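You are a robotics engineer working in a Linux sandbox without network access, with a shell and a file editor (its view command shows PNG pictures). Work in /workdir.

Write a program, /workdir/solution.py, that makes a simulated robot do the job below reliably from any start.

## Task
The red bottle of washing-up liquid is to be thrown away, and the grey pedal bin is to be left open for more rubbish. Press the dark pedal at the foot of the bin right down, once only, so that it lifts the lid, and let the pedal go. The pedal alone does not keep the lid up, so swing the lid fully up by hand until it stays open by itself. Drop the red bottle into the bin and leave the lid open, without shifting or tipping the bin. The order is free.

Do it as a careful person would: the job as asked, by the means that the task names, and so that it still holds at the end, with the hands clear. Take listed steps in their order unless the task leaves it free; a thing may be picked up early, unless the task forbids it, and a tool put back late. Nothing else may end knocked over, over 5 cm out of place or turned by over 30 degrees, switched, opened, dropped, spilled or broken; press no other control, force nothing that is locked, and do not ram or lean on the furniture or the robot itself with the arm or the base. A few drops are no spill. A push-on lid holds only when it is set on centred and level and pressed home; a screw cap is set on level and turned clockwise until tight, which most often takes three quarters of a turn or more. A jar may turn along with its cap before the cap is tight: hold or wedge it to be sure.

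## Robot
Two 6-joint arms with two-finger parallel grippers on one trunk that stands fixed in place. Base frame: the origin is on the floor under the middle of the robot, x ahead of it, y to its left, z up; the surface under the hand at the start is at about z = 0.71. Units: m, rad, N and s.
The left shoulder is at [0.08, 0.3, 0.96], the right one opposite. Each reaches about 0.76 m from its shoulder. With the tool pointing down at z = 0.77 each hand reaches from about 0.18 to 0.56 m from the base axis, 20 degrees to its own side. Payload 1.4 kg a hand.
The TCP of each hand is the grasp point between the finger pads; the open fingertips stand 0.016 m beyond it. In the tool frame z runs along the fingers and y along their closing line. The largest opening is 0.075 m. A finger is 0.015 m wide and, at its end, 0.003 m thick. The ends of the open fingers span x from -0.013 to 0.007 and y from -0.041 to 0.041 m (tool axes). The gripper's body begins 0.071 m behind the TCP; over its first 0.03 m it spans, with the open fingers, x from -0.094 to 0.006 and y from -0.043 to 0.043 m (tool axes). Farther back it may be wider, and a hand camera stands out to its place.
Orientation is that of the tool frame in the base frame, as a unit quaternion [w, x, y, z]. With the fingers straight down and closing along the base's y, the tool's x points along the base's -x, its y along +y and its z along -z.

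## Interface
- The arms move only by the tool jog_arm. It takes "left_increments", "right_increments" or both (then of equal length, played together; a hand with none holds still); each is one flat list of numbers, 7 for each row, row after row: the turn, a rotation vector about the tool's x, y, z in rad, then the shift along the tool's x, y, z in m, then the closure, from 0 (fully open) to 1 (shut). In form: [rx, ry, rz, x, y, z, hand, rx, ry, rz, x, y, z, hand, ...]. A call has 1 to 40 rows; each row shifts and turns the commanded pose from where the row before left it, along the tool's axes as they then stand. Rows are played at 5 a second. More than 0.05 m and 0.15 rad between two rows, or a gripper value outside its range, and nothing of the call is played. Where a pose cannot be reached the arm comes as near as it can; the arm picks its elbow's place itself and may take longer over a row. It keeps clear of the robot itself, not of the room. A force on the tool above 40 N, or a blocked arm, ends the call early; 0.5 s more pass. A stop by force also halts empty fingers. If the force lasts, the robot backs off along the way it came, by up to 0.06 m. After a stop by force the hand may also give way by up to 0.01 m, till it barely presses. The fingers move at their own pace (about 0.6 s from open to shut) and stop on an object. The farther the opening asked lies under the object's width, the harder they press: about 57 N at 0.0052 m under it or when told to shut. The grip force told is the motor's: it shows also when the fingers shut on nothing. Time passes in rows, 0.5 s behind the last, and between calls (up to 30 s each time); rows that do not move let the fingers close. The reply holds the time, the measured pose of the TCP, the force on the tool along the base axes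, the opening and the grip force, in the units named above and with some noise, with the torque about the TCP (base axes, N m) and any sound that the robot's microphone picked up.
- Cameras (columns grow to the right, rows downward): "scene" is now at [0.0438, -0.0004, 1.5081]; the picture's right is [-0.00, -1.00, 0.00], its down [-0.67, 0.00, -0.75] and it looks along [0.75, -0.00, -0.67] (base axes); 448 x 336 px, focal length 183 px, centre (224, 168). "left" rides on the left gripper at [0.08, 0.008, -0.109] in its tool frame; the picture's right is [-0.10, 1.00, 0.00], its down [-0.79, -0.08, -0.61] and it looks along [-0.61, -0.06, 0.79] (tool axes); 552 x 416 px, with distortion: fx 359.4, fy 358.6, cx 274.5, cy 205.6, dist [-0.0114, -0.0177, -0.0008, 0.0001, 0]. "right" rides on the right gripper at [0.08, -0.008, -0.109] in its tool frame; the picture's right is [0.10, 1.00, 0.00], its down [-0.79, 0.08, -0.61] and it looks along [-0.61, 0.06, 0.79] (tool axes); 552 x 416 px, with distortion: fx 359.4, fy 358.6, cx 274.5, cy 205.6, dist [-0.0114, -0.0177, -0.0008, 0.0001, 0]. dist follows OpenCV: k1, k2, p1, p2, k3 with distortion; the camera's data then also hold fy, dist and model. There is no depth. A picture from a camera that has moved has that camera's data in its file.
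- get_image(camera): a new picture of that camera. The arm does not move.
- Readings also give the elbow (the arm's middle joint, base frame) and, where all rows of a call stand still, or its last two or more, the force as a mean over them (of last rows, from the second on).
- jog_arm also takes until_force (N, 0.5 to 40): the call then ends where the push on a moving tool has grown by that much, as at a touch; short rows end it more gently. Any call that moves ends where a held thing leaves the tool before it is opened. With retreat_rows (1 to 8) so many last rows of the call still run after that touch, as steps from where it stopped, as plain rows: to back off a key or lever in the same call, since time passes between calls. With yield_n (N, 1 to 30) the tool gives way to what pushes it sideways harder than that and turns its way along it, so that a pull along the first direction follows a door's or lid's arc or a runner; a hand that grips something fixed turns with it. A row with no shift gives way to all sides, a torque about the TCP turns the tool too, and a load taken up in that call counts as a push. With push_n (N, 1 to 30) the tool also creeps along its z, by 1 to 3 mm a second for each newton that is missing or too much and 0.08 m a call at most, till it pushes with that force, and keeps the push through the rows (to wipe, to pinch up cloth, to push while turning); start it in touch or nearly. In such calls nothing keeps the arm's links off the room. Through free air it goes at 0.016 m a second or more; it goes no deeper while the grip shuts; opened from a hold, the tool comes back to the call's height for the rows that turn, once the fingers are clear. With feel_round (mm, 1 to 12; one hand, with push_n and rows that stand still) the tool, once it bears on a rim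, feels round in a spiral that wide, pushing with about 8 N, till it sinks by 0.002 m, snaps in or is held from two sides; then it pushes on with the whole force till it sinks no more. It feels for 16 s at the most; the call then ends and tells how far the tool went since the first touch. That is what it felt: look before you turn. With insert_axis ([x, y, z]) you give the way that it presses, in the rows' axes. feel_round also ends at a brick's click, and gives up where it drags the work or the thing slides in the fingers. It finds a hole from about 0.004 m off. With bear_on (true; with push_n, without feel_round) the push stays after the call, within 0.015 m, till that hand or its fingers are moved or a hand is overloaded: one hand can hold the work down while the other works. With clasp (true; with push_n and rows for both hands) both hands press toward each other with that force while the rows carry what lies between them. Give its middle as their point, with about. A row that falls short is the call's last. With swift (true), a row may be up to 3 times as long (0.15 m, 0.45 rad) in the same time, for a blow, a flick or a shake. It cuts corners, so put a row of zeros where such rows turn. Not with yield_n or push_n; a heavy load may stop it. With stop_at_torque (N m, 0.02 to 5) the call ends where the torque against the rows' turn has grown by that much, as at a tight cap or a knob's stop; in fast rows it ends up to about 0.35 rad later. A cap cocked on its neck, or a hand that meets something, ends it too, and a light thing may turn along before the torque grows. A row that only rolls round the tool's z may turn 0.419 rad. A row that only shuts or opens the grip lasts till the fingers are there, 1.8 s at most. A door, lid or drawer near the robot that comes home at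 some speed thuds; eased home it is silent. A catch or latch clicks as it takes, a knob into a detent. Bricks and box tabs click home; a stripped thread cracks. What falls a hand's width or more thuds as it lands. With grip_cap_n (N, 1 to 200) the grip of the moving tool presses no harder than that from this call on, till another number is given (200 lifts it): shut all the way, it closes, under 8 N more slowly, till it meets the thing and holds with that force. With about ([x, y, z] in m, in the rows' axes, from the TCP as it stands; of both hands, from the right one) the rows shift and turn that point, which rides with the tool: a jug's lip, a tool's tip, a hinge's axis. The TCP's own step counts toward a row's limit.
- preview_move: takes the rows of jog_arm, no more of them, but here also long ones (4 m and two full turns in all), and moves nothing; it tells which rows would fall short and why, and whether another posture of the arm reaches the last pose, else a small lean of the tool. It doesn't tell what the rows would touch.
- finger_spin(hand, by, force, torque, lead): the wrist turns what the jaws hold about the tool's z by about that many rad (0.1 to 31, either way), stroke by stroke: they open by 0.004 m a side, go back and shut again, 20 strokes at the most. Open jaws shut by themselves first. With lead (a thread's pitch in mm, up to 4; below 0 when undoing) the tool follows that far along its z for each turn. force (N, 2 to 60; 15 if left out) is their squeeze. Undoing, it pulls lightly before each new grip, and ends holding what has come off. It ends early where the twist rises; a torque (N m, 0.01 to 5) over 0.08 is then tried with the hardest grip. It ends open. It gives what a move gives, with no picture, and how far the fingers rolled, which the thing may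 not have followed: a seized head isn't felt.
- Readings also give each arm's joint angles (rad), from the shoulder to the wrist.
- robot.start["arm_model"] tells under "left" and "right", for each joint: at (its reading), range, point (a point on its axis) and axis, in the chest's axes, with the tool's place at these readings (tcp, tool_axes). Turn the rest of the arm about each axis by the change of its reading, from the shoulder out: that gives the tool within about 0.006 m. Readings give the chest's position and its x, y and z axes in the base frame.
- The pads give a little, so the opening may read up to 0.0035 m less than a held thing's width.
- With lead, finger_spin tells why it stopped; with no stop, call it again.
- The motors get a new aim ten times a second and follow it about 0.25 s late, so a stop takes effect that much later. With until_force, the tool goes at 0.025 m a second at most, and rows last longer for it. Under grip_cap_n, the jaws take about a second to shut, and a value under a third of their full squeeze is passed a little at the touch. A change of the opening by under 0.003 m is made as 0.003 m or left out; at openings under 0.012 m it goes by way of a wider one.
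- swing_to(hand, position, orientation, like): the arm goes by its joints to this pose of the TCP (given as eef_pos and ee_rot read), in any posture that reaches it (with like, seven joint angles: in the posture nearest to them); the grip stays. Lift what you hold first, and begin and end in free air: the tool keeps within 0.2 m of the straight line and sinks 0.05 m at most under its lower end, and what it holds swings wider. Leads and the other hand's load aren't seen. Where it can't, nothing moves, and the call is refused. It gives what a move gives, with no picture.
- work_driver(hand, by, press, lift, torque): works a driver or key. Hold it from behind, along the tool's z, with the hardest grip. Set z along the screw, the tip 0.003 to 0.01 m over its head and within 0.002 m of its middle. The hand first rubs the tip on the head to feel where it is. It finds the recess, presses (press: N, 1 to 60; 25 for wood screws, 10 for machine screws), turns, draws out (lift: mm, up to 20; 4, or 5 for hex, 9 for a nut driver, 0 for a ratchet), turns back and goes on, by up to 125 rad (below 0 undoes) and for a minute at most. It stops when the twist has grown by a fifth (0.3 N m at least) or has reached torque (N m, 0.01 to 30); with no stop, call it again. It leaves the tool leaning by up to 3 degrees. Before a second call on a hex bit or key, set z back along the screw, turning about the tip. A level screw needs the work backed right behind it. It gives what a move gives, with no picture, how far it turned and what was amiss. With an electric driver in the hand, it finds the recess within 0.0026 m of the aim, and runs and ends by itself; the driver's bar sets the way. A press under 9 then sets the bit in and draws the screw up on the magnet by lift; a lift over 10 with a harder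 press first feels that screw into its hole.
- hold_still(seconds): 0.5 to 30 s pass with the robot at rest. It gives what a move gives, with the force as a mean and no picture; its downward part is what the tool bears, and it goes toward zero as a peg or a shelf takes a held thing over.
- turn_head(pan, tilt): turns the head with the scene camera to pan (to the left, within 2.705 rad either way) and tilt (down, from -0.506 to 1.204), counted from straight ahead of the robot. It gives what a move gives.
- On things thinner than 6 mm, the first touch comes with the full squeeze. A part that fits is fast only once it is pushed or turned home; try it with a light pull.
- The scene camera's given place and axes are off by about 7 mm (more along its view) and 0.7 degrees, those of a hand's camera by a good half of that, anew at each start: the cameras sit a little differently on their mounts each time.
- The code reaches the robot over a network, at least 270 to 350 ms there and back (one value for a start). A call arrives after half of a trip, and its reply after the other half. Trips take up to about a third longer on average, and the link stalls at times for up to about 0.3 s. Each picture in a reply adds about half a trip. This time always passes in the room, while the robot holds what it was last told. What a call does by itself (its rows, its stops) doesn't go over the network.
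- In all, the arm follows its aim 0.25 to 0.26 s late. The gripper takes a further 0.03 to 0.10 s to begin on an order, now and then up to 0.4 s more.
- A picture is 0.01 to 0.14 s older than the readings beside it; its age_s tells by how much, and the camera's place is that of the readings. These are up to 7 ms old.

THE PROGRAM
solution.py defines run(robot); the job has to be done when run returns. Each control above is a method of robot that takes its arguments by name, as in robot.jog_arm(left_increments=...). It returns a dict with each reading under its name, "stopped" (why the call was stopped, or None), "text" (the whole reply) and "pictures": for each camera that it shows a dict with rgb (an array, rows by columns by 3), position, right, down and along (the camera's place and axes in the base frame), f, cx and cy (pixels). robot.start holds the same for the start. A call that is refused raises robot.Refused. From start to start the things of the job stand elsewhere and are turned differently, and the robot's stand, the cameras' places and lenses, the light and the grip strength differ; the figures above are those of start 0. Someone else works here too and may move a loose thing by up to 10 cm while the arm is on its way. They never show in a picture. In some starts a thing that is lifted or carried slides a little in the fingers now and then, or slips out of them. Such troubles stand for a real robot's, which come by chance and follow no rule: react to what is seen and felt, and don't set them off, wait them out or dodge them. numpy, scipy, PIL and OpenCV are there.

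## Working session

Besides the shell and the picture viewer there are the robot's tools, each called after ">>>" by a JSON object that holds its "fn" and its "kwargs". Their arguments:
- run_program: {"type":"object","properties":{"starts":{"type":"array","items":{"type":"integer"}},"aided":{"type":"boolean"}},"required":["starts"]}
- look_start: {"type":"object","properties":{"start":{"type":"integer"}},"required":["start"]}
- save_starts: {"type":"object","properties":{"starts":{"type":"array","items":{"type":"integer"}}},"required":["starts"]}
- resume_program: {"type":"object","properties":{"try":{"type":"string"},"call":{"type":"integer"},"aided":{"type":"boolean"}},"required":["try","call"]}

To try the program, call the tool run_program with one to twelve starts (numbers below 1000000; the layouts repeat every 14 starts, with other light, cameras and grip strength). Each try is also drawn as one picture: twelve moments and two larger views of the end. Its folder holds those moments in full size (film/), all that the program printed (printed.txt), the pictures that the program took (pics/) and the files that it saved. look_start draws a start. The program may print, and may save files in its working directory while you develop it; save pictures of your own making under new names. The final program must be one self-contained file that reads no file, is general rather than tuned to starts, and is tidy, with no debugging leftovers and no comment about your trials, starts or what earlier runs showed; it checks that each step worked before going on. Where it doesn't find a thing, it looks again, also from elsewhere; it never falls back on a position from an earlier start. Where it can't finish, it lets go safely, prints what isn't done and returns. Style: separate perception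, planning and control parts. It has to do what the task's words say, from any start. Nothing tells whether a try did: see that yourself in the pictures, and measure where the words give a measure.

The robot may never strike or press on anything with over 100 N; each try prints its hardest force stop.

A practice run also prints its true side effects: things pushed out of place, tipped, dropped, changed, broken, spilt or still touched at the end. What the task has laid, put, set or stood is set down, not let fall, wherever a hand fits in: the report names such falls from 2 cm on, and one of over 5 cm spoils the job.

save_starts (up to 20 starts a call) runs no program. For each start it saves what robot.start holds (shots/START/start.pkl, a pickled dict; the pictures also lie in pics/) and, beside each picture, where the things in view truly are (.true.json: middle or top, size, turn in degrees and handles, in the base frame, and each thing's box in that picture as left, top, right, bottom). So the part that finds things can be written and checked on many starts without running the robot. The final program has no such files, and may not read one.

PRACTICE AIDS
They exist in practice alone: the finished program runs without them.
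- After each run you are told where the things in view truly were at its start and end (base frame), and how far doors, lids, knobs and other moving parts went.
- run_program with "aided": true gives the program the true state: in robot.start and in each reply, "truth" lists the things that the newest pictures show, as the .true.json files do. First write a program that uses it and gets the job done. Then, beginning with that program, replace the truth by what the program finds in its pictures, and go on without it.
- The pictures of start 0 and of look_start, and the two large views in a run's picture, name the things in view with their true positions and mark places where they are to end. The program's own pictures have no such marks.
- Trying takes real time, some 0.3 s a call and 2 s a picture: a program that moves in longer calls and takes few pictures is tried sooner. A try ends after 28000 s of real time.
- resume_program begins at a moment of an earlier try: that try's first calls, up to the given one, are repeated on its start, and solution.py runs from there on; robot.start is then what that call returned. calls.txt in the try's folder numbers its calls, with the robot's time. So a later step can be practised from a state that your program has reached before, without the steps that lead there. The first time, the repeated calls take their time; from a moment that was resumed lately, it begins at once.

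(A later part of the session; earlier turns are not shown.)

```bash
cd /workdir; ls dev; cat dev/p0*.py dev/p4*.py
```

```text
dbg.py
e1.py
e2.py
e3.py
e4.py
e5.py
e6.py
ed.py
final.sh
lib0.py
logs.py
mk.sh
mkr.sh
p0_head.py
p1_shapes.py
p2_see.py
p3_arm.py
p4_plan.py
p5_ctl.py
p6_job.py
r_bottle.py
r_hang.py
r_stale.py
r_topple.py
sb.sh
sheet.py
sum.sh
t_aim.py
t_bin.py
t_bin2.py
t_bot.py
t_cal.py
t_cal2.py
t_cal3.py
t_cap.py
t_cover.py
t_flat.py
t_lean.py
t_lean2.py
t_lie.py
t_lie2.py
t_off.py
t_off2.py
t_ped.py
t_peek.py
t_plan.py
t_plan2.py
t_prof.py
t_see.py
t_short.py
t_stiff.py
vis.py
"""Throw the red bottle into the pedal bin and leave the lid open.

One hand holds the pedal down while the other swings the lid fully up. Then the
bottle is taken by its neck, lowered into the bin and let go.

The file has four parts: the shapes of the things, perception (pictures to
places), planning (places to clear arm paths) and control (the steps of the job,
each with its check). Units are m, rad, N and s, in the robot's base frame.
"""
from dataclasses import astuple, dataclass, replace
from itertools import product

import cv2
import numpy as np
from scipy import ndimage
from scipy.spatial import cKDTree, distance
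from scipy.spatial.transform import Rotation, Slerp

rad = np.radians
UP = np.array([0.0, 0.0, 1.0])


class Unfinished(Exception):
    """A step of the job could not be done."""


def turn_about(axis, angle):
    """Rotation matrices about base axis 0, 1 or 2, for an array of angles."""
    angle = np.asarray(angle, float)
    i, j = (axis + 1) % 3, (axis + 2) % 3
    out = np.zeros(angle.shape + (3, 3))
    out[..., axis, axis] = 1.0
    out[..., i, i] = out[..., j, j] = np.cos(angle)
    out[..., j, i] = np.sin(angle)
    out[..., i, j] = -np.sin(angle)
    return out


def rotation_vector(matrix):
    return Rotation.from_matrix(matrix).as_rotvec()


def rotation_matrix(vector):
    return Rotation.from_rotvec(vector).as_matrix()


def length(vectors):
    return np.linalg.norm(vectors, axis=-1)


def unit(vectors):
    return vectors / length(vectors)[..., None]


def grid(*axes):
    """Every combination of the given values, one array for each axis."""
    return np.array(list(product(*axes)), float).T


@dataclass(frozen=True)
class Room:
    """What one arm has to keep clear of."""
    bin: Bin
    bottle: Bottle
    other_arm: tuple

    CLUTTER_Z = DESK_Z + 0.11       # the desk counts as bare only before the pedal and round the bottle

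    def gaps(self, points):
        """For each obstacle, the points' signed distances to it."""
        z = points[..., 2]
        in_bin = (points - self.bin.point([0.0, 0.0, 0.0])) @ self.bin.axes
        in_lid = (points - self.bin.point(HINGE)) @ self.bin.lid_axes
        from_pedal = in_bin - PEDAL_MIDDLE
        from_disc = in_lid - [-HINGE[0], 0.0, LID_THICKNESS / 2 - 0.002]
        from_tab = np.abs(in_lid - [-0.262, 0.0, 0.002]) - [0.014, 0.037, 0.005]
        from_axis = length(in_bin[..., :2])
        bare = np.maximum(0.22 - length(from_pedal[..., :2]), BIN_RADIUS - from_axis)
        gaps = {
            "wall": box_gap(np.abs(from_axis - BIN_RADIUS + 0.005) - 0.005, z - RIM_Z),
            "lid": np.minimum(box_gap(length(from_disc[..., :2]) - LID_RADIUS,
                                      np.abs(from_disc[..., 2]) - LID_THICKNESS / 2),
                              box_gap(*np.moveaxis(from_tab, -1, 0))),
            "pedal": box_gap(np.abs(from_pedal[..., 0]) - 0.028, np.abs(from_pedal[..., 1]) - 0.046,
                             from_pedal[..., 2]),
            "desk": z - DESK_Z,
            "trunk": np.minimum(box_gap(points[..., 0] - 0.15, z - 0.88),
                                box_gap(length(points[..., :2]) - 0.07, z - 1.6)),
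        }
        middles, radii = self.other_arm
        flat = points.reshape(-1, 3)
        gaps["other arm"] = (distance.cdist(flat, middles) - radii).min(-1).reshape(z.shape) - 0.02
        if self.bottle is not None:
            balls = bottle_balls(self.bottle)
            gaps["bottle"] = (distance.cdist(flat, balls[:, :3]) - balls[:, 3]).min(-1).reshape(z.shape)
            bare = np.maximum(bare, (0.2 if self.bottle.upright else 0.4) - length((points - balls[2, :3])[..., :2]))
        gaps["clutter"] = box_gap(z - self.CLUTTER_Z, bare)
        return gaps


def bottle_balls(bottle):
    """Balls (x, y, z, radius) that cover the bottle: on its flat side, or standing and turned in any way."""
    heights, widths = np.array([(0.025, 0.043), (0.06, 0.042), (0.095, 0.042), (0.13, 0.042), (0.16, 0.033),
                                (0.185, 0.02), (0.205, 0.016), (0.217, 0.01)]).T
    radii, sides = (widths, [0]) if bottle.upright else (np.minimum(widths, 0.027), [-1, 1])
    return np.array([(*bottle.point([0.0, side * (width - radius), height]), radius)
                     for side in sides for height, width, radius in zip(heights, widths, radii)])


@dataclass(frozen=True)
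class Planner:
    """Judges and finds poses and paths for one arm with a given opening and load."""
    model: ArmModel
    room: Room
    opening: float
    hanging: np.ndarray = None

    def with_lid(self, angle):
        return replace(self, room=replace(self.room, bin=replace(self.room.bin, lid=angle)))

    def clearance(self, postures, touching=None):
        """The least gap in each posture. Touching maps an obstacle to the balls that may meet it."""
        middles, radii = self.model.balls(postures, self.opening, self.hanging)
        least = np.inf
        for name, gap in self.room.gaps(middles).items():
            gap = gap - radii
            if touching and name in touching:
                gap[..., touching[name]] = np.inf
            least = np.minimum(least, gap.min(-1))
        return least

    def merit(self, positions, tools, touching=None):
        """The clearance of each pose, cut down where a joint is near its limit."""
        postures, spare = self.model.posture(positions, tools)
        merit = 0.2 * (spare - 0.05)
        within = merit > 0
        if within.any():
            merit[within] = np.minimum(merit[within], self.clearance(postures[within], touching))
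        return merit

    def path(self, start, goal, margin=0.04):
        """Postures from start to goal, straight if that is clear, else by one or two places between. Or None.

        Near the ends, the margin shrinks to the clearance that they have. A hand with a load stays level.
        """
        ends = np.array([start, goal])
        end_gaps = self.clearance(ends) - 0.003
        end_places = self.model.pose(ends)[0]

        def shortfall(routes, steps):
            postures = route_postures(routes, steps)
            places, tools = self.model.pose(postures)
            away = length(places[..., None, :] - end_places)
            wanted = np.minimum(margin, (end_gaps + 0.25 * np.maximum(away - 0.01, 0)).min(-1))
            lack = wanted - self.clearance(postures)
            if self.hanging is not None:
                lack = np.maximum(lack, np.abs(tools[..., 2, 1]) - 0.15)
            return lack.max(-1)

        if shortfall(ends[None], 60)[0] <= 0:
            return route_postures(ends, 60)
        rng = np.random.default_rng(0)
        low, high = self.model.limits.T + [[0.1], [-0.1]]
        for spread in (0.15, 0.25, 0.35, 0.5, 0.5, 0.7, 0.7, 0.9):
            shares = np.sort(rng.uniform(0, 1, (250, 2, 1)), axis=1)
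            offsets = spread * (rng.normal(size=(250, 1, 6)) + 0.5 * rng.normal(size=(250, 2, 6)))
            between = np.clip(start + shares * (goal - start) + offsets, low, high)
            routes = np.concatenate([np.tile(start, (250, 1, 1)), between, np.tile(goal, (250, 1, 1))], 1)
            routes = routes[shortfall(routes, 5) <= 0]
            for route in routes[np.argsort(length(np.diff(routes, axis=1)).sum(-1))]:
                if shortfall(route[None], 30)[0] <= 0:
                    return route_postures(route, 30)
        return None


def route_postures(routes, steps):
    """Evenly spaced postures along each leg of routes (..., corner, joint)."""
    shares = np.arange(1, steps + 1)[:, None] / steps
    legs = routes[..., :-1, None, :] + shares * np.diff(routes, axis=-2)[..., None, :]
    return np.concatenate([routes[..., :1, :], legs.reshape(routes.shape[:-2] + (-1, 6))], -2)


def bearing(model, point):
    away = point - model.base
    return np.arctan2(away[..., 1], away[..., 0])


def rest_pose(model):
    """Where a hand waits, clear of the desk and of the head's view."""
    return np.array([0.27, np.copysign(0.33, model.base[1]), 0.98]), tool_axes(0.0, rad(80))


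def plan_retreat(planner, position, tool):
    """A place a short way back along the fingers and up."""
    back, rise = grid((0.0, 0.04, 0.08), (0.0, 0.04, 0.08))
    places = position - back[:, None] * tool[:, 2] + rise[:, None] * UP
    merit = planner.merit(places, np.tile(tool, (len(places), 1, 1)))
    return places[np.argmax(np.minimum(merit, 0.03) + 0.1 * back + 0.05 * rise)]


PRESS_POINT = PEDAL_MIDDLE + [-0.008, 0.0, 0.0]


def plan_press(planner):
    """The tool's axes for pressing the pedal with the shut fingertips, and their merit."""
    bin_ = planner.room.bin
    point = bin_.point(PRESS_POINT)
    swing, pitch, roll = grid(rad(np.arange(-50, 51, 10)), rad(np.arange(40, 81, 5)), rad(np.arange(-90, 91, 15)))
    tools = tool_axes(bearing(planner.model, point) + swing, pitch, roll)
    touching = {"pedal": FINGERS, "desk": FINGERS}
    merit = np.min([planner.merit(point + rise * UP - tools @ FINGERTIP, tools, touching)
                    for rise in (0.05, 0.0, -PEDAL_TRAVEL)], 0)
    best = np.argmax(np.minimum(merit, 0.035) + 0.008 * pitch - 0.004 * np.abs(swing) - 0.002 * np.abs(roll))
    return tools[best], merit[best]


def plan_push(planner):
    """Where on the lid's underside the shut fingertips push it up, the tool's axes, and their merit."""
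    bin_ = planner.room.bin
    reach, side, swing, pitch, roll = grid((0.17, 0.19, 0.21), (-0.05, -0.025, 0.0, 0.025, 0.05),
                                           rad(np.arange(-45, 46, 15)), rad([-30, -20, -10, 0]),
                                           rad([-50, -25, 0, 25, 50]))
    spots = np.column_stack([-reach, side, np.full_like(reach, -0.002)])
    tools = tool_axes(bearing(planner.model, bin_.point(HINGE)) + swing, pitch, roll)
    merit = np.inf
    for lid, hand in ((LID_BY_PEDAL, LID_BY_PEDAL - rad(14)), (LID_BY_PEDAL,) * 2, (LID_OPEN,) * 2):
        tips = replace(bin_, lid=hand).lid_point(spots)
        merit = np.minimum(merit, planner.with_lid(lid).merit(tips - tools @ FINGERTIP, tools, {"lid": FINGERTIPS}))
    square = tools[:, :, 2] @ bin_.axes[:, 0]
    awkward = 0.05 * np.abs(side) + 0.003 * np.abs(roll) - 0.02 * square - 0.1 * reach
    best = np.argmax(np.minimum(merit, 0.025) - awkward)
    return spots[best], tools[best], merit[best]


@dataclass(frozen=True)
class Hold:
    """A place to grip the bottle."""
    height: float       # from its foot
    widths: tuple       # the least and the most that the shut fingers may read there
    stages: tuple       # how far short of it the hand stops after each of its looks


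# A standing bottle is carried by its neck, a fallen one by its cap, where the fingers clear its broad shoulder.
# The body is too wide to drop out of the open fingers, so the waist serves only to drag a fallen bottle.
NECK = Hold(0.196, (0.023, 0.039), (0.06, 0.03, 0.0, 0.0))
CAP = replace(NECK, height=0.204)
WAIST = Hold(0.075, (0.06, 0.08), (0.07, 0.05, 0.0))
GRIP_POINT = np.array([-0.003, 0.0, -0.004])        # where the hold is to lie, in the tool's axes
STAND_OFF = 0.10


@dataclass(frozen=True)
class Grip:
    """A hold, the tool's axes for it, the step that the hand is to make with the bottle, and their merit."""
    hold: Hold
    tool: np.ndarray
    step: np.ndarray
    merit: float


def grip_place(bottle, hold, tools):
    """The hand's place at a hold, with the fingertips clear of the desk."""
    place = bottle.point(hold.height * UP) - tools @ GRIP_POINT
    return place + np.maximum(DESK_Z + 0.025 - place[..., 2:], 0) * UP


def plan_grip(planner, hold, step):
    """A grip with the closing line level and square to the bottle."""
    bottle = planner.room.bottle
    if bottle.upright:
        swing, pitch = grid(rad(np.arange(-60, 61, 5)), rad(np.arange(0, 61, 5)))
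        tools = tool_axes(bearing(planner.model, bottle.collar) + swing, pitch)
        awkward = 0.01 * np.abs(pitch - rad(10)) + 0.015 * np.abs(swing)
    else:
        side, swing, pitch = grid((0.0, np.pi), rad([-10, 0, 10]) * (hold is CAP), rad(np.arange(40, 111, 5)))
        tools = tool_axes(bottle.yaw + side + swing, pitch)
        awkward = 0.01 * np.abs(pitch - rad(70)) + 0.03 * np.abs(swing)
    touching = {"bottle": FINGERS, "desk": FINGERS}
    merit = np.min([planner.merit(grip_place(bottle, hold, tools) + offset, tools, touching)
                    for offset in (-STAND_OFF * tools[..., 2], 0.0, step)], 0)
    best = np.argmax(np.minimum(merit, 0.035) - awkward)
    return Grip(hold, tools[best], step, merit[best])


def plan_lift(planner):
    """A grip that lifts the bottle clear of the desk. A fallen one swivels upright on the way."""
    bottle = planner.room.bottle
    if bottle.upright:
        return plan_grip(planner, NECK, 0.075 * UP)
    inward = -turn_about(2, bearing(planner.model, bottle.collar))[:, 0]
    return plan_grip(planner, CAP, (DESK_Z + 0.275 - bottle.z) * UP + 0.06 * inward)


def plan_drag(planner):
    """A grip on the waist that drags a fallen bottle, foot first and off the bin, to where its cap can be gripped."""
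    room, bottle = planner.room, planner.room.bottle
    off_bin = unit((bottle.point(0.1 * UP) - room.bin.point(np.zeros(3))) * [1, 1, 0])
    steps = [aside * off_bin - way * turn_about(2, bottle.yaw)[:, 0]
             for way, aside in product(np.arange(0.06, 0.25, 0.03), (0.0, 0.05))]
    grips = []
    for step in sorted(steps, key=length):
        dragged = replace(bottle, x=bottle.x + step[0], y=bottle.y + step[1])
        gaps = room.gaps(dragged.point(BELLY))
        grip = plan_grip(planner, WAIST, step)
        lift = plan_lift(replace(planner, room=replace(room, bottle=dragged)))
        grips.append(replace(grip, merit=min(grip.merit, lift.merit - 0.005, gaps["wall"].min(), gaps["pedal"].min())))
    return max(grips, key=lambda grip: min(grip.merit, 0.015))


def facing_out(model, position, tool):
    """The tool's axes, turned about the vertical till the hand faces away from its shoulder."""
    return turn_about(2, bearing(model, position) - heading_of(tool)) @ tool


def hanging_balls(*leans):
    """Balls that cover the held bottle, with its foot swung ahead by any of these angles."""
    return np.vstack([bottle_balls(Bottle(0.0, 0.0, 0.0, 0.0, -lean))[:6] for lean in leans])


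# To reach over the bin the hand points up. The bottle leans along with it, until it swivels in the fingers.
CARRIED = hanging_balls(0.0, rad(22))
NOD = rad(12)                                       # the hand takes so much of that back on its way into the bin
LOWERED = hanging_balls(rad(-5), rad(10))


def plan_drop(planner, source):
    """Three poses that bring the held bottle from its source into the bin: beside, over and in it. Or None."""
    model, planner = planner.model, replace(planner, room=replace(planner.room, bottle=None), opening=COLLAR_WIDTH)
    middle = planner.room.bin.point([0.0, 0.0, RIM_Z + COLLAR_MIDDLE])
    heading = bearing(model, middle)
    ahead = turn_about(2, heading)[:, 0]

    short, rise, pitch = grid(np.arange(0.03, 0.061, 0.005), (0.035, 0.045, 0.055), rad(np.arange(-25, 11, 2.5)))
    places, tools = middle - short[:, None] * ahead + rise[:, None] * UP, tool_axes(heading, pitch)
    spare = model.posture(places, tools)[1]
    best = np.argmax(np.minimum(spare, 0.3) - 4 * short + 4 * rise + 0.1 * pitch)
    over, middle, pitch = (places[best], tools[best]), middle + rise[best] * UP, pitch[best]
    if spare[best] < 0.05:
        return None

    away, round_ = grid(np.arange(0.22, 0.33, 0.02), rad(np.arange(-180, 180, 5)))
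    places = middle + away[:, None] * turn_about(2, round_)[..., 0]
    tools = tool_axes(bearing(model, places), pitch)
    merit = np.min([replace(planner, hanging=CARRIED).merit(places - drop * UP, tools) for drop in (0.0, 0.1)], 0)
    best = np.argmax(np.minimum(merit, 0.045) - 0.1 * length((places - source)[:, :2]))
    beside = places[best], tools[best]
    if merit[best] < 0.02:
        return None

    short, sink = grid((0.01, 0.02, 0.03), np.arange(0.08, 0.22, 0.01))
    places, tools = middle - short[:, None] * ahead - sink[:, None] * UP, tool_axes(heading, pitch + NOD + 0 * sink)
    merit = replace(planner, hanging=LOWERED).merit(places, tools)
    best = np.argmax(np.minimum(merit, 0.03) + 0.05 * sink - 0.03 * short)
    return (beside, over, (places[best], tools[best])) if merit[best] > 0.015 else None
```

```bash
cd /workdir; cat dev/p3_arm.py dev/p5_ctl.py
```

```text
# ---------------------------------------------------------------- planning

LEVEL_TOOL = np.array([[0.0, 0.0, 1.0], [0.0, 1.0, 0.0], [-1.0, 0.0, 0.0]])
FINGERTIP = np.array([0.0, 0.0, 0.016])             # in the tool's axes
FULL_OPENING = 0.075


def tool_axes(heading, pitch, roll=0.0):
    """The tool's axes; pitch is 0 with level fingers and a right angle with them down."""
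    return turn_about(2, heading) @ turn_about(1, pitch) @ LEVEL_TOOL @ turn_about(2, roll)


def heading_of(tool):
    """The heading of a tool whose closing line is about level."""
    return np.arctan2(-tool[..., 0, 1], tool[..., 1, 1])


def hand_balls(opening):
    """Balls (x, y, z, radius) that cover the hand, in the tool's axes; the fingertips come first."""
    gap = opening / 2
    tips = [(0.0, s * (gap + 0.002), z, 0.006) for z in (0.010, -0.005) for s in (-1, 1)]
    fingers = [(x, s * (gap + y), z, r) for x, y, z, r in (
        (-0.018, 0.004, -0.008, 0.007), (-0.002, 0.006, -0.026, 0.009), (-0.032, 0.007, -0.024, 0.009),
        (-0.003, 0.014, -0.050, 0.012), (-0.032, 0.014, -0.048, 0.012), (-0.055, 0.012, -0.044, 0.012),
        (-0.086, 0.015, -0.060, 0.012)) for s in (-1, 1)]
    slide = [(x, y, -0.072, 0.014) for x in (-0.005, -0.044, -0.083) for y in (-0.033, 0.0, 0.033)]
    motors = [(-0.044, 0.0, z, 0.033) for z in (-0.10, -0.13, -0.16, -0.19)]
    camera = [(0.015, 0.0, -0.125, 0.012), (0.05, 0.0, -0.125, 0.012), (0.089, 0.0, -0.121, 0.028)]
    return np.array(tips + fingers + slide + motors + camera)


FINGERTIPS, FINGERS = slice(0, 10), slice(0, 18)    # of those balls


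class ArmModel:
    """Closed-form kinematics of one arm, for arrays of postures.

    A posture is (heading, shoulder, elbow, wrist pitch, wrist yaw, roll).
    """
    SHOULDER_OUT, UPPER_ARM, FOREARM, FOREARM_RISE, WRIST = 0.02, 0.264, 0.245, 0.06, 0.0739
    TCP_FROM_WRIST = np.array([0.044, 0.0, 0.1664])
    STIFFNESS = np.array([80.0, 80.0, 80.0, 10.0, 10.0, 10.0])      # N m / rad

    def __init__(self, start, side):
        model = start["arm_model"][side]
        points = np.array(model["point"]) + start["chest position"]
        self.side = side
        self.base = np.array([points[0, 0], points[0, 1], points[1, 2]])
        limits = np.array(model["range"])[[0, 1, 3, 4, 5, 6]]
        limits[0] = -rad(100), rad(100)
        limits[4] -= np.pi / 2
        self.limits = limits

    def frames(self, posture):
        """The joints' places (shoulder, elbow, bend, wrist pitch, wrist yaw), the wrist's axes, the tool's."""
        heading, shoulder, elbow, pitch, yaw, roll = np.moveaxis(posture, -1, 0)
        plane = turn_about(2, heading)
        upper, fore, wrist = (plane @ turn_about(1, a - np.pi / 2)
                              for a in (shoulder, shoulder + elbow, shoulder + elbow + pitch))
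        steps = [self.base + self.SHOULDER_OUT * plane[..., 0], self.UPPER_ARM * upper[..., 0],
                 self.FOREARM_RISE * fore[..., 2], self.FOREARM * fore[..., 0], self.WRIST * wrist[..., 0]]
        tool = wrist @ turn_about(2, yaw) @ LEVEL_TOOL @ turn_about(2, roll)
        return np.cumsum(steps, axis=0), wrist, tool

    def pose(self, posture):
        joints, _, tool = self.frames(posture)
        return joints[-1] + tool @ self.TCP_FROM_WRIST, tool

    def posture(self, position, tool):
        """The posture for a pose, and the angle that it has to spare (below 0: out of reach)."""
        wrist = position - tool @ self.TCP_FROM_WRIST - self.base
        heading = np.arctan2(wrist[..., 1], wrist[..., 0])
        local = turn_about(2, -heading) @ tool
        yaw = np.arcsin(np.clip(local[..., 1, 2], -1, 1))
        lean = np.pi / 2 + np.arctan2(-local[..., 2, 2], local[..., 0, 2])
        roll = np.arctan2(local[..., 1, 0], local[..., 1, 1])
        out = length(wrist[..., :2]) - self.SHOULDER_OUT - self.WRIST * np.sin(lean)
        high = wrist[..., 2] - self.WRIST * np.cos(lean)
        span, upper, fore = np.hypot(out, high), self.UPPER_ARM, np.hypot(self.FOREARM, self.FOREARM_RISE)
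        bend = np.arccos(np.clip((span ** 2 - upper ** 2 - fore ** 2) / (2 * upper * fore), -1, 1))
        shoulder = np.arctan2(out, high) - np.arctan2(fore * np.sin(bend), upper + fore * np.cos(bend))
        elbow = bend + np.arctan2(self.FOREARM_RISE, self.FOREARM)
        posture = np.stack([heading, shoulder, elbow, lean - shoulder - elbow, yaw, roll], -1)
        spare = np.minimum(posture - self.limits[:, 0], self.limits[:, 1] - posture).min(-1)
        stretch = bend - 0.15 - 10 * np.maximum(span - upper - fore, 0)
        return posture, np.minimum(spare, stretch)

    def give(self, posture):
        """How far the soft joints turn for each newton that pushes the fingertips up."""
        position, tool = self.pose(posture[..., None, :] + 1e-4 * np.eye(7, 6))
        height = (position + tool @ FINGERTIP)[..., 2]
        levers = (height[..., :6] - height[..., 6:]) / 1e-4
        return levers / self.STIFFNESS

    def balls(self, posture, opening, hanging=None):
        """Middles and radii of balls that cover the hand, the arm and, last, what hangs from the hand.

        Those of a hanging thing are given from the TCP, in level axes with x ahead of the hand.
        """
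        (shoulder, elbow, bend, pitch, yaw), wrist, tool = self.frames(posture)
        tcp = (yaw + tool @ self.TCP_FROM_WRIST)[..., None, :]
        links = [(yaw + 0.068 * wrist[..., 2], 0.042), (pitch, 0.048), (elbow, 0.062)]
        links += [(bend + t * (pitch - bend), 0.052 - 0.018 * t) for t in (0.05, 0.25, 0.45, 0.65, 0.85)]
        links += [(shoulder + t * (elbow - shoulder), 0.048) for t in (0.5, 0.75)]
        hand = hand_balls(opening)
        middles = [tcp + hand[:, :3] @ np.swapaxes(tool, -1, -2), np.stack([middle for middle, _ in links], -2)]
        radii = [hand[:, 3], [radius for _, radius in links]]
        if hanging is not None:
            middles.append(tcp + hanging[:, :3] @ turn_about(2, -heading_of(tool)))
            radii.append(hanging[:, 3])
        return np.concatenate(middles, -2), np.concatenate(radii)


def box_gap(*overs):
    """Signed distance to a box or a cylinder, from how far a point lies beyond each of its bounds."""
    overs = np.stack(np.broadcast_arrays(*overs), -1)
    return length(np.maximum(overs, 0)) + np.minimum(overs.max(-1), 0)


# ----------------------------------------------------------------- control

OPEN, SHUT = 0.0, 1.0


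class Head:
    """Looks with the head's camera."""
    GLANCES = ((0.0, 0.0), (0.25, 0.0), (-0.25, 0.0), (0.0, 0.2), (0.0, -0.2))

    def __init__(self, robot):
        self.robot = robot
        self.home = np.array(robot.start["head pan, tilt"])
        self.glance = self.GLANCES[0]
        self.error = None

    def look(self, glance=GLANCES[0]):
        if glance != self.glance:
            pan, tilt = map(float, self.home + glance)
            self.robot.turn_head(pan=pan, tilt=tilt)
            self.glance = glance
        return View(self.robot.get_image(camera="scene")["pictures"]["scene"], self.error)

    def search(self, find, *clues):
        """What find makes of the view, or None. Where it finds nothing, the head turns and looks again."""
        for glance in self.GLANCES:
            found = find(self.look(glance), *clues)
            if found is not None:
                return found
        return None


class Arm:
    """Moves one arm.

    The hand truly lies an offset and a twist from where it is read; its camera shows by how much. The goal
    is the posture that the arm is truly to take. The joints are soft, so the aim that the robot is given
    lies beyond the goal: by what they give under the load, and by a trim learnt from the readings.
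    """
    ROW_SHIFT, ROW_TURN, MOST_ROWS = 0.04, 0.13, 40
    WRIST = np.array([0.0, 0.0, -0.2])              # in the tool's axes

    def __init__(self, robot, side):
        self.robot, self.side = robot, side
        self.model = ArmModel(robot.start, side)
        self.reading = robot.start
        self.closure = OPEN
        self.sounds = ""
        self.offset, self.twist = np.zeros(3), np.eye(3)        # in the tool's axes, as read
        self.start_afresh(load=0.0)

    def start_afresh(self, load):
        """Take the present posture as the goal. The load is the upward force on the fingertips."""
        self.goal, self.load, self.trim = self.posture, load, np.zeros(6)
        self.aim = self.aim_for(self.goal, load)

    def aim_for(self, postures, loads):
        positions, tools = self.model.pose(postures + self.trim - loads * self.model.give(postures))
        tools = tools @ self.twist.T
        return positions - tools @ self.offset, tools

    @property
    def read_pose(self):
        w, x, y, z = self.reading[f"{self.side}_ee_rot"]
        return np.array(self.reading[f"{self.side}_eef_pos"]), Rotation.from_quat([x, y, z, w]).as_matrix()

    @property
    def pose(self):
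        position, tool = self.read_pose
        return position + tool @ self.offset, tool @ self.twist

    @property
    def posture(self):
        return self.model.posture(*self.pose)[0]

    @property
    def tip(self):
        position, tool = self.pose
        return position + tool @ FINGERTIP

    @property
    def miss(self):
        """The way from where the hand is to where it is to be."""
        return self.model.pose(self.goal)[0] - self.pose[0]

    @property
    def opening(self):
        return self.reading[f"{self.side}_width"]

    @property
    def holding(self):
        return self.closure == SHUT and 0.008 < self.opening < FULL_OPENING - 0.002

    def look(self):
        (read_position, read_tool), (position, tool) = self.read_pose, self.pose
        wrist = read_position + read_tool @ self.WRIST
        error = np.append(position + tool @ self.WRIST - wrist, rotation_vector(tool @ read_tool.T))
        return View(self.robot.get_image(camera=self.side)["pictures"][self.side], error, wrist)

    def correct(self, error):
        """Take in the hand's error, as found in its last view."""
        before, tool = self.posture, self.read_pose[1]
        self.twist = rotation_matrix(error[3:] @ tool)
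        self.offset = error[:3] @ tool + self.WRIST - self.twist @ self.WRIST
        self.goal = self.goal + self.posture - before

    def take_in(self, reading):
        self.reading = reading
        self.sounds += reading.get("heard") or ""
        show(self, 'play')

    def play(self, rows, **options):
        flat = [float(value) for row in rows for value in (*row, self.closure)]
        self.take_in(self.robot.jog_arm(**{f"{self.side}_increments": flat}, **options))
        reason = self.reading["stopped"]
        if reason:
            self.wait(1.0)
            self.start_afresh(self.load if self.holding else 0.0)
            raise Unfinished(f"the {self.side} arm was stopped: {reason}")

    def wait(self, seconds):
        self.take_in(self.robot.hold_still(seconds=seconds))

    def grip(self, closure, most_force=200):
        self.closure = closure
        self.play(np.zeros((1, 6)), grip_cap_n=most_force)

    def lead(self, positions, tools, pace):
        """Lead the aim through these poses, easing in and out. If the robot cuts it short, go on from there."""
        positions = np.vstack([self.aim[0], positions])
        turns = Rotation.from_matrix(np.concatenate([[self.aim[1]], tools]))
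        costs = np.maximum(length(np.diff(positions, axis=0)) / self.ROW_SHIFT,
                           (turns[:-1].inv() * turns[1:]).magnitude() / self.ROW_TURN) / pace
        marks = np.concatenate([[0.0], np.cumsum(costs + 1e-6)])
        rows_in_all = np.pi / 2 * marks[-1]
        calls = int(np.ceil(rows_in_all / self.MOST_ROWS))
        count = max(int(np.ceil(rows_in_all / calls)), 2)
        eased = (1 - np.cos(np.pi * np.arange(1, count + 1) / count)) / 2
        cut_short = False
        for call in range(calls):
            at = np.minimum((call + eased) / calls, 1.0) * marks[-1]
            places = np.column_stack([np.interp(at, marks, column) for column in positions.T])
            rows = []
            for place, tool in zip(places, Slerp(marks, turns)(at).as_matrix()):
                position, axes = self.aim
                rows.append([*rotation_vector(axes.T @ tool), *((place - position) @ axes)])
                self.aim = place, tool
            self.play(rows)
            cut_short |= "out of reach" in self.reading["text"]
        if cut_short:
            self.start_afresh(self.load)

    def follow(self, postures, pace=1.0, load=None):
        """Lead the goal through these postures, while the load changes evenly to a new one."""
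        loads = np.linspace(self.load, self.load if load is None else load, len(postures) + 1)[1:]
        self.goal, self.load = postures[-1], loads[-1]
        self.lead(*self.aim_for(postures, loads[:, None]), pace)

    def move(self, position, tool=None, pace=1.0, load=None):
        """Lead the goal along a straight line."""
        start, axes = self.model.pose(self.goal)
        turn = np.zeros(3) if tool is None else rotation_vector(axes.T @ tool)
        shares = np.linspace(0.05, 1.0, 20)[:, None]
        postures, spare = self.model.posture(start + shares * (position - start), axes @ rotation_matrix(shares * turn))
        if spare[-1] < 0 or spare.min() < -0.1:
            raise Unfinished(f"the {self.side} arm does not reach so far")
        self.follow(postures, pace, load)

    def shift(self, step, pace=1.0, load=None):
        self.move(self.model.pose(self.goal)[0] + step, pace=pace, load=load)

    def learn(self):
        """In free air: from the next move on, make up for what the joints now lag behind the goal."""
        self.trim = np.clip(self.trim + self.goal - self.posture, -0.08, 0.08)

    def forget(self):
        """Drop the trim, which holds only near where it was learnt."""
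        self.trim = np.zeros(6)

    def settle(self, within, tries=4):
        """In free air: bring the hand close to its goal."""
        for _ in range(tries):
            if length(self.miss) < within:
                break
            self.learn()
            self.follow(self.goal[None], pace=0.3)
```

```bash
cd /workdir; cat dev/p6_job.py; cat dev/logs.py dev/t_aim.py dev/mkr.sh dev/r_hang.py dev/r_stale.py dev/dbg.py
```

```text
class Job:
    """The steps of the job, each with its check, and what is known of the things."""
    TRIES, BOTTLE_TRIES = 4, 10
    LEAST_MERIT = 0.012
    MOST_PRESS = 32.0
    BOTTLE_WEIGHT = 6.2
    LIGHT_GRIP = 20                                 # carries the bottle, but lets it swivel
    BEFORE_LID = LID_BY_PEDAL - rad(17)             # where the pushing hand waits, as an angle of the lid

    def __init__(self, robot):
        self.head = Head(robot)
        self.arms = Arm(robot, "left"), Arm(robot, "right")
        self.bin = self.bottle = None
        self.pressed = self.thrown_away = False

    @property
    def lid_open(self):
        return self.bin is not None and self.bin.lid > LID_OPEN - rad(6)

    @property
    def undone(self):
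        steps = {"the pedal is not pressed": self.pressed, "the lid is not fully open": self.lid_open,
                 "the bottle is not known to be in the bin": self.thrown_away}
        return [step for step, done in steps.items() if not done]

    def do(self):
        for arm in self.arms:
            arm.closure = SHUT
            arm.move(*rest_pose(arm.model))
        self.survey()
        pusher, presser = self.arms_nearest(self.bin.point(HINGE))

        self.press_pedal(presser)
        self.pressed = True

        # The hand on the pedal also steadies the bin while the lid is pushed to its stop.
        self.swing_lid(pusher)
        self.withdraw(pusher)
        self.release_pedal(presser)
        self.withdraw(presser)
        self.check_lid_open()

        self.throw_away()
        self.thrown_away = True
        self.check_lid_open()

    def stand_down(self):
        """Take both hands off whatever they touch, as far as that can be done."""
        for arm in sorted(self.arms, key=lambda arm: arm.load):
            try:
                if arm.load > 0:
                    self.release_pedal(arm)
                if self.bin is not None and not arm.holding:
                    self.withdraw(arm)
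            except Unfinished as trouble:
                print(f"The {arm.side} arm stays where it is: {trouble}.")

    # Getting about

    def arms_nearest(self, point):
        return sorted(self.arms, key=lambda arm: length(point - arm.model.base))

    def planner(self, arm, hanging=None):
        other, = (each for each in self.arms if each is not arm)
        room = Room(self.bin, self.bottle, other.model.balls(other.posture, other.opening))
        return Planner(arm.model, room, arm.opening, hanging)

    def travel(self, arm, position, tool, hanging=None):
        goal, spare = arm.model.posture(position, tool)
        path = self.planner(arm, hanging).path(arm.goal, goal) if spare > 0 else None
        if path is None:
            raise Unfinished(f"there is no clear way for the {arm.side} arm")
        arm.forget()
        arm.follow(path[1:], pace=1.0 if hanging is None else 0.6)

    def back_off(self, arm):
        arm.forget()
        arm.move(plan_retreat(self.planner(arm), *arm.pose), pace=0.4, load=0.0)

    def withdraw(self, arm):
        self.bottle = find_bottle(self.head.look(), self.bin) or self.bottle
        self.travel(arm, *rest_pose(arm.model))

    # Looking

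    def survey(self):
        found = self.head.search(find_bin, 0.0, 0.0)
        if found is None:
            raise Unfinished("the bin is not to be seen")
        self.bin, self.head.error = found
        self.bottle = self.search_bottle()

    def bin_has_moved(self):
        """Whether the bin now stands elsewhere; if so, its new place is taken in."""
        bin_ = self.head.search(find_bin_again, self.bin)
        if bin_ is None:
            raise Unfinished("the bin is not to be seen")
        moved = np.hypot(bin_.x - self.bin.x, bin_.y - self.bin.y) > 0.008
        if moved:
            self.bin = bin_
        return moved

    def search_bottle(self):
        """The bottle on the desk, as the head sees it or else one of the hands. Or None."""
        bottle = self.head.search(find_bottle, self.bin)
        for arm in self.arms:
            bottle = bottle or find_bottle(arm.look(), self.bin)
        return bottle

    def measure_lid(self):
        angle = self.head.search(find_lid, self.bin)
        if angle is None:
            raise Unfinished("the lid is not to be seen")
        self.bin = replace(self.bin, lid=angle)
        return angle

    def check_lid_open(self):
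        self.measure_lid()
        if not self.lid_open:
            raise Unfinished("the lid does not stay open")

    # The pedal and the lid

    def press_pedal(self, arm):
        """Press the pedal right down and keep it there. Once it has clicked, it is not tried again."""
        for _ in range(self.TRIES):
            arm.sounds = ""
            try:
                self.bear_down(arm, self.aim_at_pedal(arm))
                return
            except Unfinished as trouble:
                if "click" in arm.sounds or self.bin.lid > rad(30):
                    raise
                print(f"Beginning anew at the pedal: {trouble}.")
            self.back_off(arm)
            self.withdraw(arm)
            self.survey()
        raise Unfinished("the pedal could not be pressed")

    def aim_at_pedal(self, arm):
        """Bring the shut fingertips just over the pedal. Gives the hand's place at the touch."""
        tool, merit = plan_press(self.planner(arm))
        if merit < self.LEAST_MERIT:
            raise Unfinished("there is no room for the hand at the pedal")
        touch = self.bin.point(PRESS_POINT) - tool @ FINGERTIP

        # The first sighting only brings the whole pedal into view for the second.
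        sightings = 0
        for aside, back in ((0.015, 0.12), (0.015, 0.1), (0.04, 0.14), (-0.01, 0.14), (0.015, 0.11)):
            self.travel(arm, touch + tool @ (aside, 0.0, -back), tool)
            error = find_pedal(arm.look(), self.bin)
            if error is not None:
                arm.correct(error)
                sightings += 1
            if sightings == 2:
                break
        else:
            raise Unfinished("the pedal is not where it was seen")
        if self.bin_has_moved():
            raise Unfinished("the bin is not where it was seen")

        for rise in (0.05, 0.035, 0.02):
            arm.move(touch + rise * UP, tool, pace=0.3)
            arm.learn()
        return touch

    def bear_down(self, arm, touch):
        """Follow the pedal down in short steps, pressing harder only where it stalls, till it has lifted the lid."""
        load, stalls = 0.0, 0
        while load < self.MOST_PRESS:
            height = arm.pose[0][2]
            arm.move(np.append(touch[:2], height - 0.004), pace=0.15, load=load)
            stalled = height - arm.pose[0][2] < 0.002
            load, stalls = load + 1.5 * stalled, (stalls + 1) * stalled
            if stalls == 3:
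                stalls = 0
                if self.measure_lid() > LID_BY_PEDAL - rad(4):
                    return
                if self.bin.lid < rad(5) and height < touch[2] - 0.8 * PEDAL_TRAVEL:
                    raise Unfinished("the fingers are not on the pedal")
        raise Unfinished("the pedal does not go down")

    def swing_lid(self, arm):
        """Push the lid up from below, each time only by what it is seen to lack, so as not to tip the bin."""
        spot, tool, merit = plan_push(self.planner(arm))
        if merit < self.LEAST_MERIT:
            raise Unfinished("there is no room for the hand under the lid")

        def at(angle):
            return replace(self.bin, lid=angle).lid_point(spot) - tool @ FINGERTIP

        self.travel(arm, at(self.BEFORE_LID), tool)
        reach = LID_OPEN - rad(11)
        for _ in range(self.TRIES + 2):
            before = self.bin.lid
            arm.move(at(reach - rad(8)), pace=0.4)
            arm.move(at(reach), pace=0.15)
            arm.move(at(self.BEFORE_LID), pace=0.3)
            lack = LID_OPEN - self.measure_lid()
            at_its_stop = lack < rad(5) and self.bin.lid < before + rad(0.5)
            if lack < rad(2) or at_its_stop:
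                return
            reach += min(lack - rad(1), rad(13))
        raise Unfinished("the lid does not swing up")

    def release_pedal(self, arm):
        """Let the pedal go briskly, so that it springs all the way back."""
        arm.forget()
        arm.shift(0.08 * UP, load=0.0)
        if arm.tip[2] < PEDAL_MIDDLE[2] + 0.01:
            raise Unfinished("the hand did not come off the pedal")

    # The bottle

    def throw_away(self):
        """Carry the bottle into the bin. Where it is moved or lost on the way, find it and begin anew."""
        for _ in range(self.BOTTLE_TRIES):
            self.bottle = self.search_bottle()
            if self.bottle is None:
                raise Unfinished("the bottle is not to be seen")
            arm, grip = self.choose_grip()
            arm.sounds = ""
            try:
                self.grip_bottle(arm, grip)
                if grip.hold is WAIST:
                    arm.shift(grip.step, pace=0.25)
                else:
                    self.carry_bottle(arm, grip)
            except Unfinished as trouble:
                print(f"Trouble with the bottle: {trouble}.")
            over_bin = length((arm.pose[0] - self.bin.point(np.zeros(3)))[:2]) < BIN_RADIUS
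            self.let_go(arm)
            if not over_bin:
                self.back_off(arm)
            self.withdraw(arm)
            if over_bin and "thud" in arm.sounds and find_bottle(self.head.look(), self.bin) is None:
                return
        raise Unfinished("the bottle could not be brought into the bin")

    def choose_grip(self):
        """The nearest arm that can take the bottle to the bin, and its grip. Or one that can drag it nearer."""
        collar = self.bottle.collar
        planners = {arm: replace(self.planner(arm), opening=FULL_OPENING)
                    for arm in self.arms_nearest(collar) if plan_drop(self.planner(arm), collar)}
        plans = [(plan_lift, self.LEAST_MERIT)] + [(plan_drag, self.LEAST_MERIT / 2)] * (not self.bottle.upright)
        for plan, least_merit in plans:
            for arm, planner in planners.items():
                grip = plan(planner)
                if grip.merit > least_merit:
                    return arm, grip
        raise Unfinished("no hand has room to take the bottle to the bin")

    def grip_bottle(self, arm, grip):
        """Shut the fingers on the bottle. The hand's camera guides the last stretch."""
        seen, hold, tool = self.bottle, grip.hold, grip.tool
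        arm.grip(OPEN)
        self.travel(arm, grip_place(seen, hold, tool) + tool @ (0.015, 0.0, -STAND_OFF), tool)
        for back in hold.stages:
            found = find_bottle_near(arm.look(), seen)
            if found is None or length(found[0].collar - seen.collar) > 0.025:
                raise Unfinished("it is not where it was seen")
            self.bottle, error = found
            arm.correct(error)
            arm.learn()
            arm.move(grip_place(self.bottle, hold, tool) - back * tool[:, 2], tool, pace=0.4)
        arm.settle(0.004)
        arm.grip(SHUT)
        if not hold.widths[0] < arm.opening < hold.widths[1]:
            raise Unfinished("the fingers did not shut on it where they should")

    def carry_bottle(self, arm, grip):
        """Take the gripped bottle into the bin. If that fails while the hand still holds it, set it down again."""
        bottle, place = self.bottle, arm.model.pose(arm.goal)[0]
        try:
            self.lift_bottle(arm, grip)
            self.bottle = None
            self.bring_into_bin(arm, place)
        except Unfinished:
            if arm.holding:
                self.bottle = None
                self.travel(arm, place + grip.step, grip.tool, CARRIED)
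                arm.settle(0.006)
                arm.move(np.append(place[:2], DESK_Z + grip.hold.height), pace=0.2)
                arm.shift(np.zeros(3), pace=0.2, load=0.0)
                self.bottle = Bottle.on_desk(*place[:2], bottle.yaw, 0.0)
            raise

    def lift_bottle(self, arm, grip):
        """Take up the bottle's weight and lift it gently. A fallen one is then left to hang from a light grip."""
        lifted = arm.model.pose(arm.goal)[0] + grip.step
        arm.shift(np.zeros(3), pace=0.3, load=-self.BOTTLE_WEIGHT * (1.0 if self.bottle.upright else 0.5))
        arm.move(lifted, pace=0.2, load=-self.BOTTLE_WEIGHT)
        self.check_holding(arm)
        if not self.bottle.upright:
            arm.grip(SHUT, self.LIGHT_GRIP)
            arm.forget()
            arm.move(lifted, facing_out(arm.model, lifted, grip.tool), pace=0.5)

    def check_holding(self, arm):
        if not arm.holding:
            raise Unfinished("it slipped out of the fingers")

    def bring_into_bin(self, arm, source):
        for _ in range(self.TRIES):
            poses = plan_drop(self.planner(arm), source)
            if poses is None:
                raise Unfinished(f"the {arm.side} arm does not reach over the bin")
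            beside, over, inside = poses
            self.travel(arm, *beside, CARRIED)
            if not self.bin_has_moved():
                break
        else:
            raise Unfinished("the bin does not stay in its place")
        for pose in (over, inside):
            arm.settle(0.006)
            self.check_holding(arm)
            arm.move(*pose, pace=0.45)
        arm.settle(0.006)

    def let_go(self, arm):
        arm.grip(OPEN)
        arm.wait(1.0)
        arm.start_afresh(load=0.0)


def run(robot):
    job = Job(robot)
    try:
        job.do()
    except (Unfinished, robot.Refused) as trouble:
        job.stand_down()
        print(f"Not done: {', '.join(job.undone) or 'the last check'}. The reason: {trouble}.")
    else:
        print("The bottle is in the bin and the lid stands open.")
import pickle,numpy as np
from PIL import Image, ImageDraw
def loadlog(run): return pickle.load(open(f'/workdir/runs/{run}/log.pkl','rb'))
def pics(run):
    out=[]
    for i,(n,kw,d) in enumerate(loadlog(run)):
        for c,p in (d.get('pictures') or {}).items(): out.append((i,kw.get('tag',''),c,p,d))
    return out
def sheet(items,cols,w,out='/workdir/pics/a.png'):
    h=int(w*items[0][1].shape[0]/items[0][1].shape[1]); W=Image.new('RGB',(cols*w,((len(items)+cols-1)//cols)*h))
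    for i,(t,a) in enumerate(items):
        im=Image.fromarray(a).resize((w,h),Image.BICUBIC); ImageDraw.Draw(im).text((3,3),t,fill=(255,255,0)); W.paste(im,((i%cols)*w,(i//cols)*h))
    W.save(out)
import sys; sys.path.insert(0,'/workdir/dev')
from logs import *
from scipy.spatial.transform import Rotation as R
import re
L=loadlog(sys.argv[1]); lo,hi=map(int,sys.argv[2:4]); side='left'
def pose(d):
    w,x,y,z=d[side+'_ee_rot']; return np.array(d[side+'_eef_pos']),R.from_quat([x,y,z,w]).as_matrix()
p,M=pose(L[0][2])
for i,(n,kw,d) in enumerate(L):
    if n=='jog_arm' and side+'_increments' in kw:
        for r in np.reshape(kw[side+'_increments'],(-1,7)):
            p=p+M@r[3:6]; M=M@R.from_rotvec(r[:3]).as_matrix()
        q,N=pose(d)
        if lo<=i<=hi: print(i,kw['tag'][:12],'cmd',(1000*p).round(),'cmd-meas',(1000*(p-q)).round(),np.degrees(R.from_matrix(M@N.T).as_rotvec()).round(1),d['left_finger_force'],[l[l.find('row'):][:150] for l in d['text'].split('\n') if 'short' in l or 'reach' in l])
        if d['stopped']: p,M=q,N
#!/bin/bash
# dev build for resuming: mkr.sh <run> [extra file]
cd /workdir/dev
python3 - "$1" > /tmp/hex.py <<'EOP'
import sys,pickle
d=pickle.load(open(f'/workdir/runs/{sys.argv[1]}/log.pkl','rb'))[0][2]
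print('START_HEX="%s"'%pickle.dumps({k:d[k] for k in('arm_model','chest position')},2).hex())
EOP
cat p[0-6]*.py dbg.py /tmp/hex.py r_bottle.py $2 > ../solution.py; python3 -m py_compile ../solution.py

# dev only: resumed with the bottle lifted; try a light grip
def run(robot):
    try:
        job=resumed_job(robot); arm=job.arms[0]; arm.closure=SHUT
        arm.start_afresh(-6.2)
        arm.take_in(arm.robot.jog_arm(left_increments=[0,0,0,0,0,0,1.0]*3,grip_cap_n=CAPN))
        print(arm.reading['left_finger_force'])
        job.bring_into_bin(arm,arm.pose[0]); print(arm.reading['left_finger_force'])
        job.let_go(arm); job.withdraw(arm)
    except Unfinished as e: print('UNFINISHED',e)
    finally: pickle.dump(LOG,open('log.pkl','wb'))
CAPN=11

# dev only: the first estimate of the bottle is out of date
plain_choose=Job.choose_grip
def stale_choose(job):
    if not hasattr(job,'stale'):
        job.stale=True; b=job.bottle; rng=np.random.default_rng(int(abs(b.x)*1e7))
        while True:
            a=rng.uniform(0,2*np.pi); r=rng.uniform(0.03,0.1); d=r*turn_about(2,a)[:,0]
            job.bottle=replace(b,x=b.x+d[0],y=b.y+d[1])
            if np.hypot(job.bottle.x-job.bin.x,job.bottle.y-job.bin.y)>0.19:
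                try: plain_choose(job); break
                except Unfinished: pass
        print('stale by',d[:2].round(3))
    return plain_choose(job)
Job.choose_grip=stale_choose


np.set_printoptions(precision=3, suppress=True, linewidth=200)
DETAIL=open('detail.txt','w')
import pickle,sys,traceback
def truth(d,name):
    for x in d.get('truth') or []:
        if x['name']==name: return x
def where():
    f=sys._getframe(2); out=[]
    while f:
        if type(f.f_locals.get('self')).__name__=='Job': out.append(f.f_code.co_name)
        f=f.f_back
    return '<'.join(out[:2])
def show(arm,tag):
    d=arm.reading; p,R=arm.pose
    a=truth(d,'pedal'); b=truth(d,'pedal bin lid'); c=truth(d,'pedal bin'); w=truth(d,'washing-up liquid')
    mm=lambda v: ','.join(str(int(round(1000*x))) for x in v)
    print(len(LOG)-1,where(),arm.side[0],d['t'],mm(p),'miss',mm(arm.miss),'off',mm(p-arm.read_pose[0]),f'L{arm.load:.1f}','F',','.join(str(round(x)) for x in d[arm.side+'_ft_force']),'w',mm([arm.opening]),d['stopped'] or '',
          *(('|',a and a['now'],b and b['now'],c and (mm(c['centre'][:2]),c['yaw'],c['tilt']),w and (mm(w['centre']),w['tilt'])) if d.get('truth') else ()),d.get('heard',''),file=DETAIL,flush=True)
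def note(tag,fit):
    if fit is None: print('   ',tag,None,file=DETAIL,flush=True); return
    f=fit.figures.copy()
    if tag in('bin','lid','pedal'): f[2:]*=57.3
    else: f[3:]*=57.3
    print('   ',len(LOG)-1,tag,f,round(fit.score),fit.matched.round(2),(fit.error*np.repeat([1e3,57.3],3)).round(1),file=DETAIL,flush=True)
LOG=[]
class Logged:
    """dev wrapper: keeps every reply for offline work"""
    def __init__(s,robot):
        s._r=robot; s.start=robot.start; s.Refused=robot.Refused; LOG.append(('start',{},robot.start))
    def __getattr__(s,name):
        f=getattr(s._r,name)
        def call(**kw):
            d=f(**kw); LOG.append((name,dict(kw,tag=where()),d)); return d
        return call
plain_run=run
def run(robot):
    try: plain_run(Logged(robot))
    finally: pickle.dump(LOG,open('log.pkl','wb'))
```

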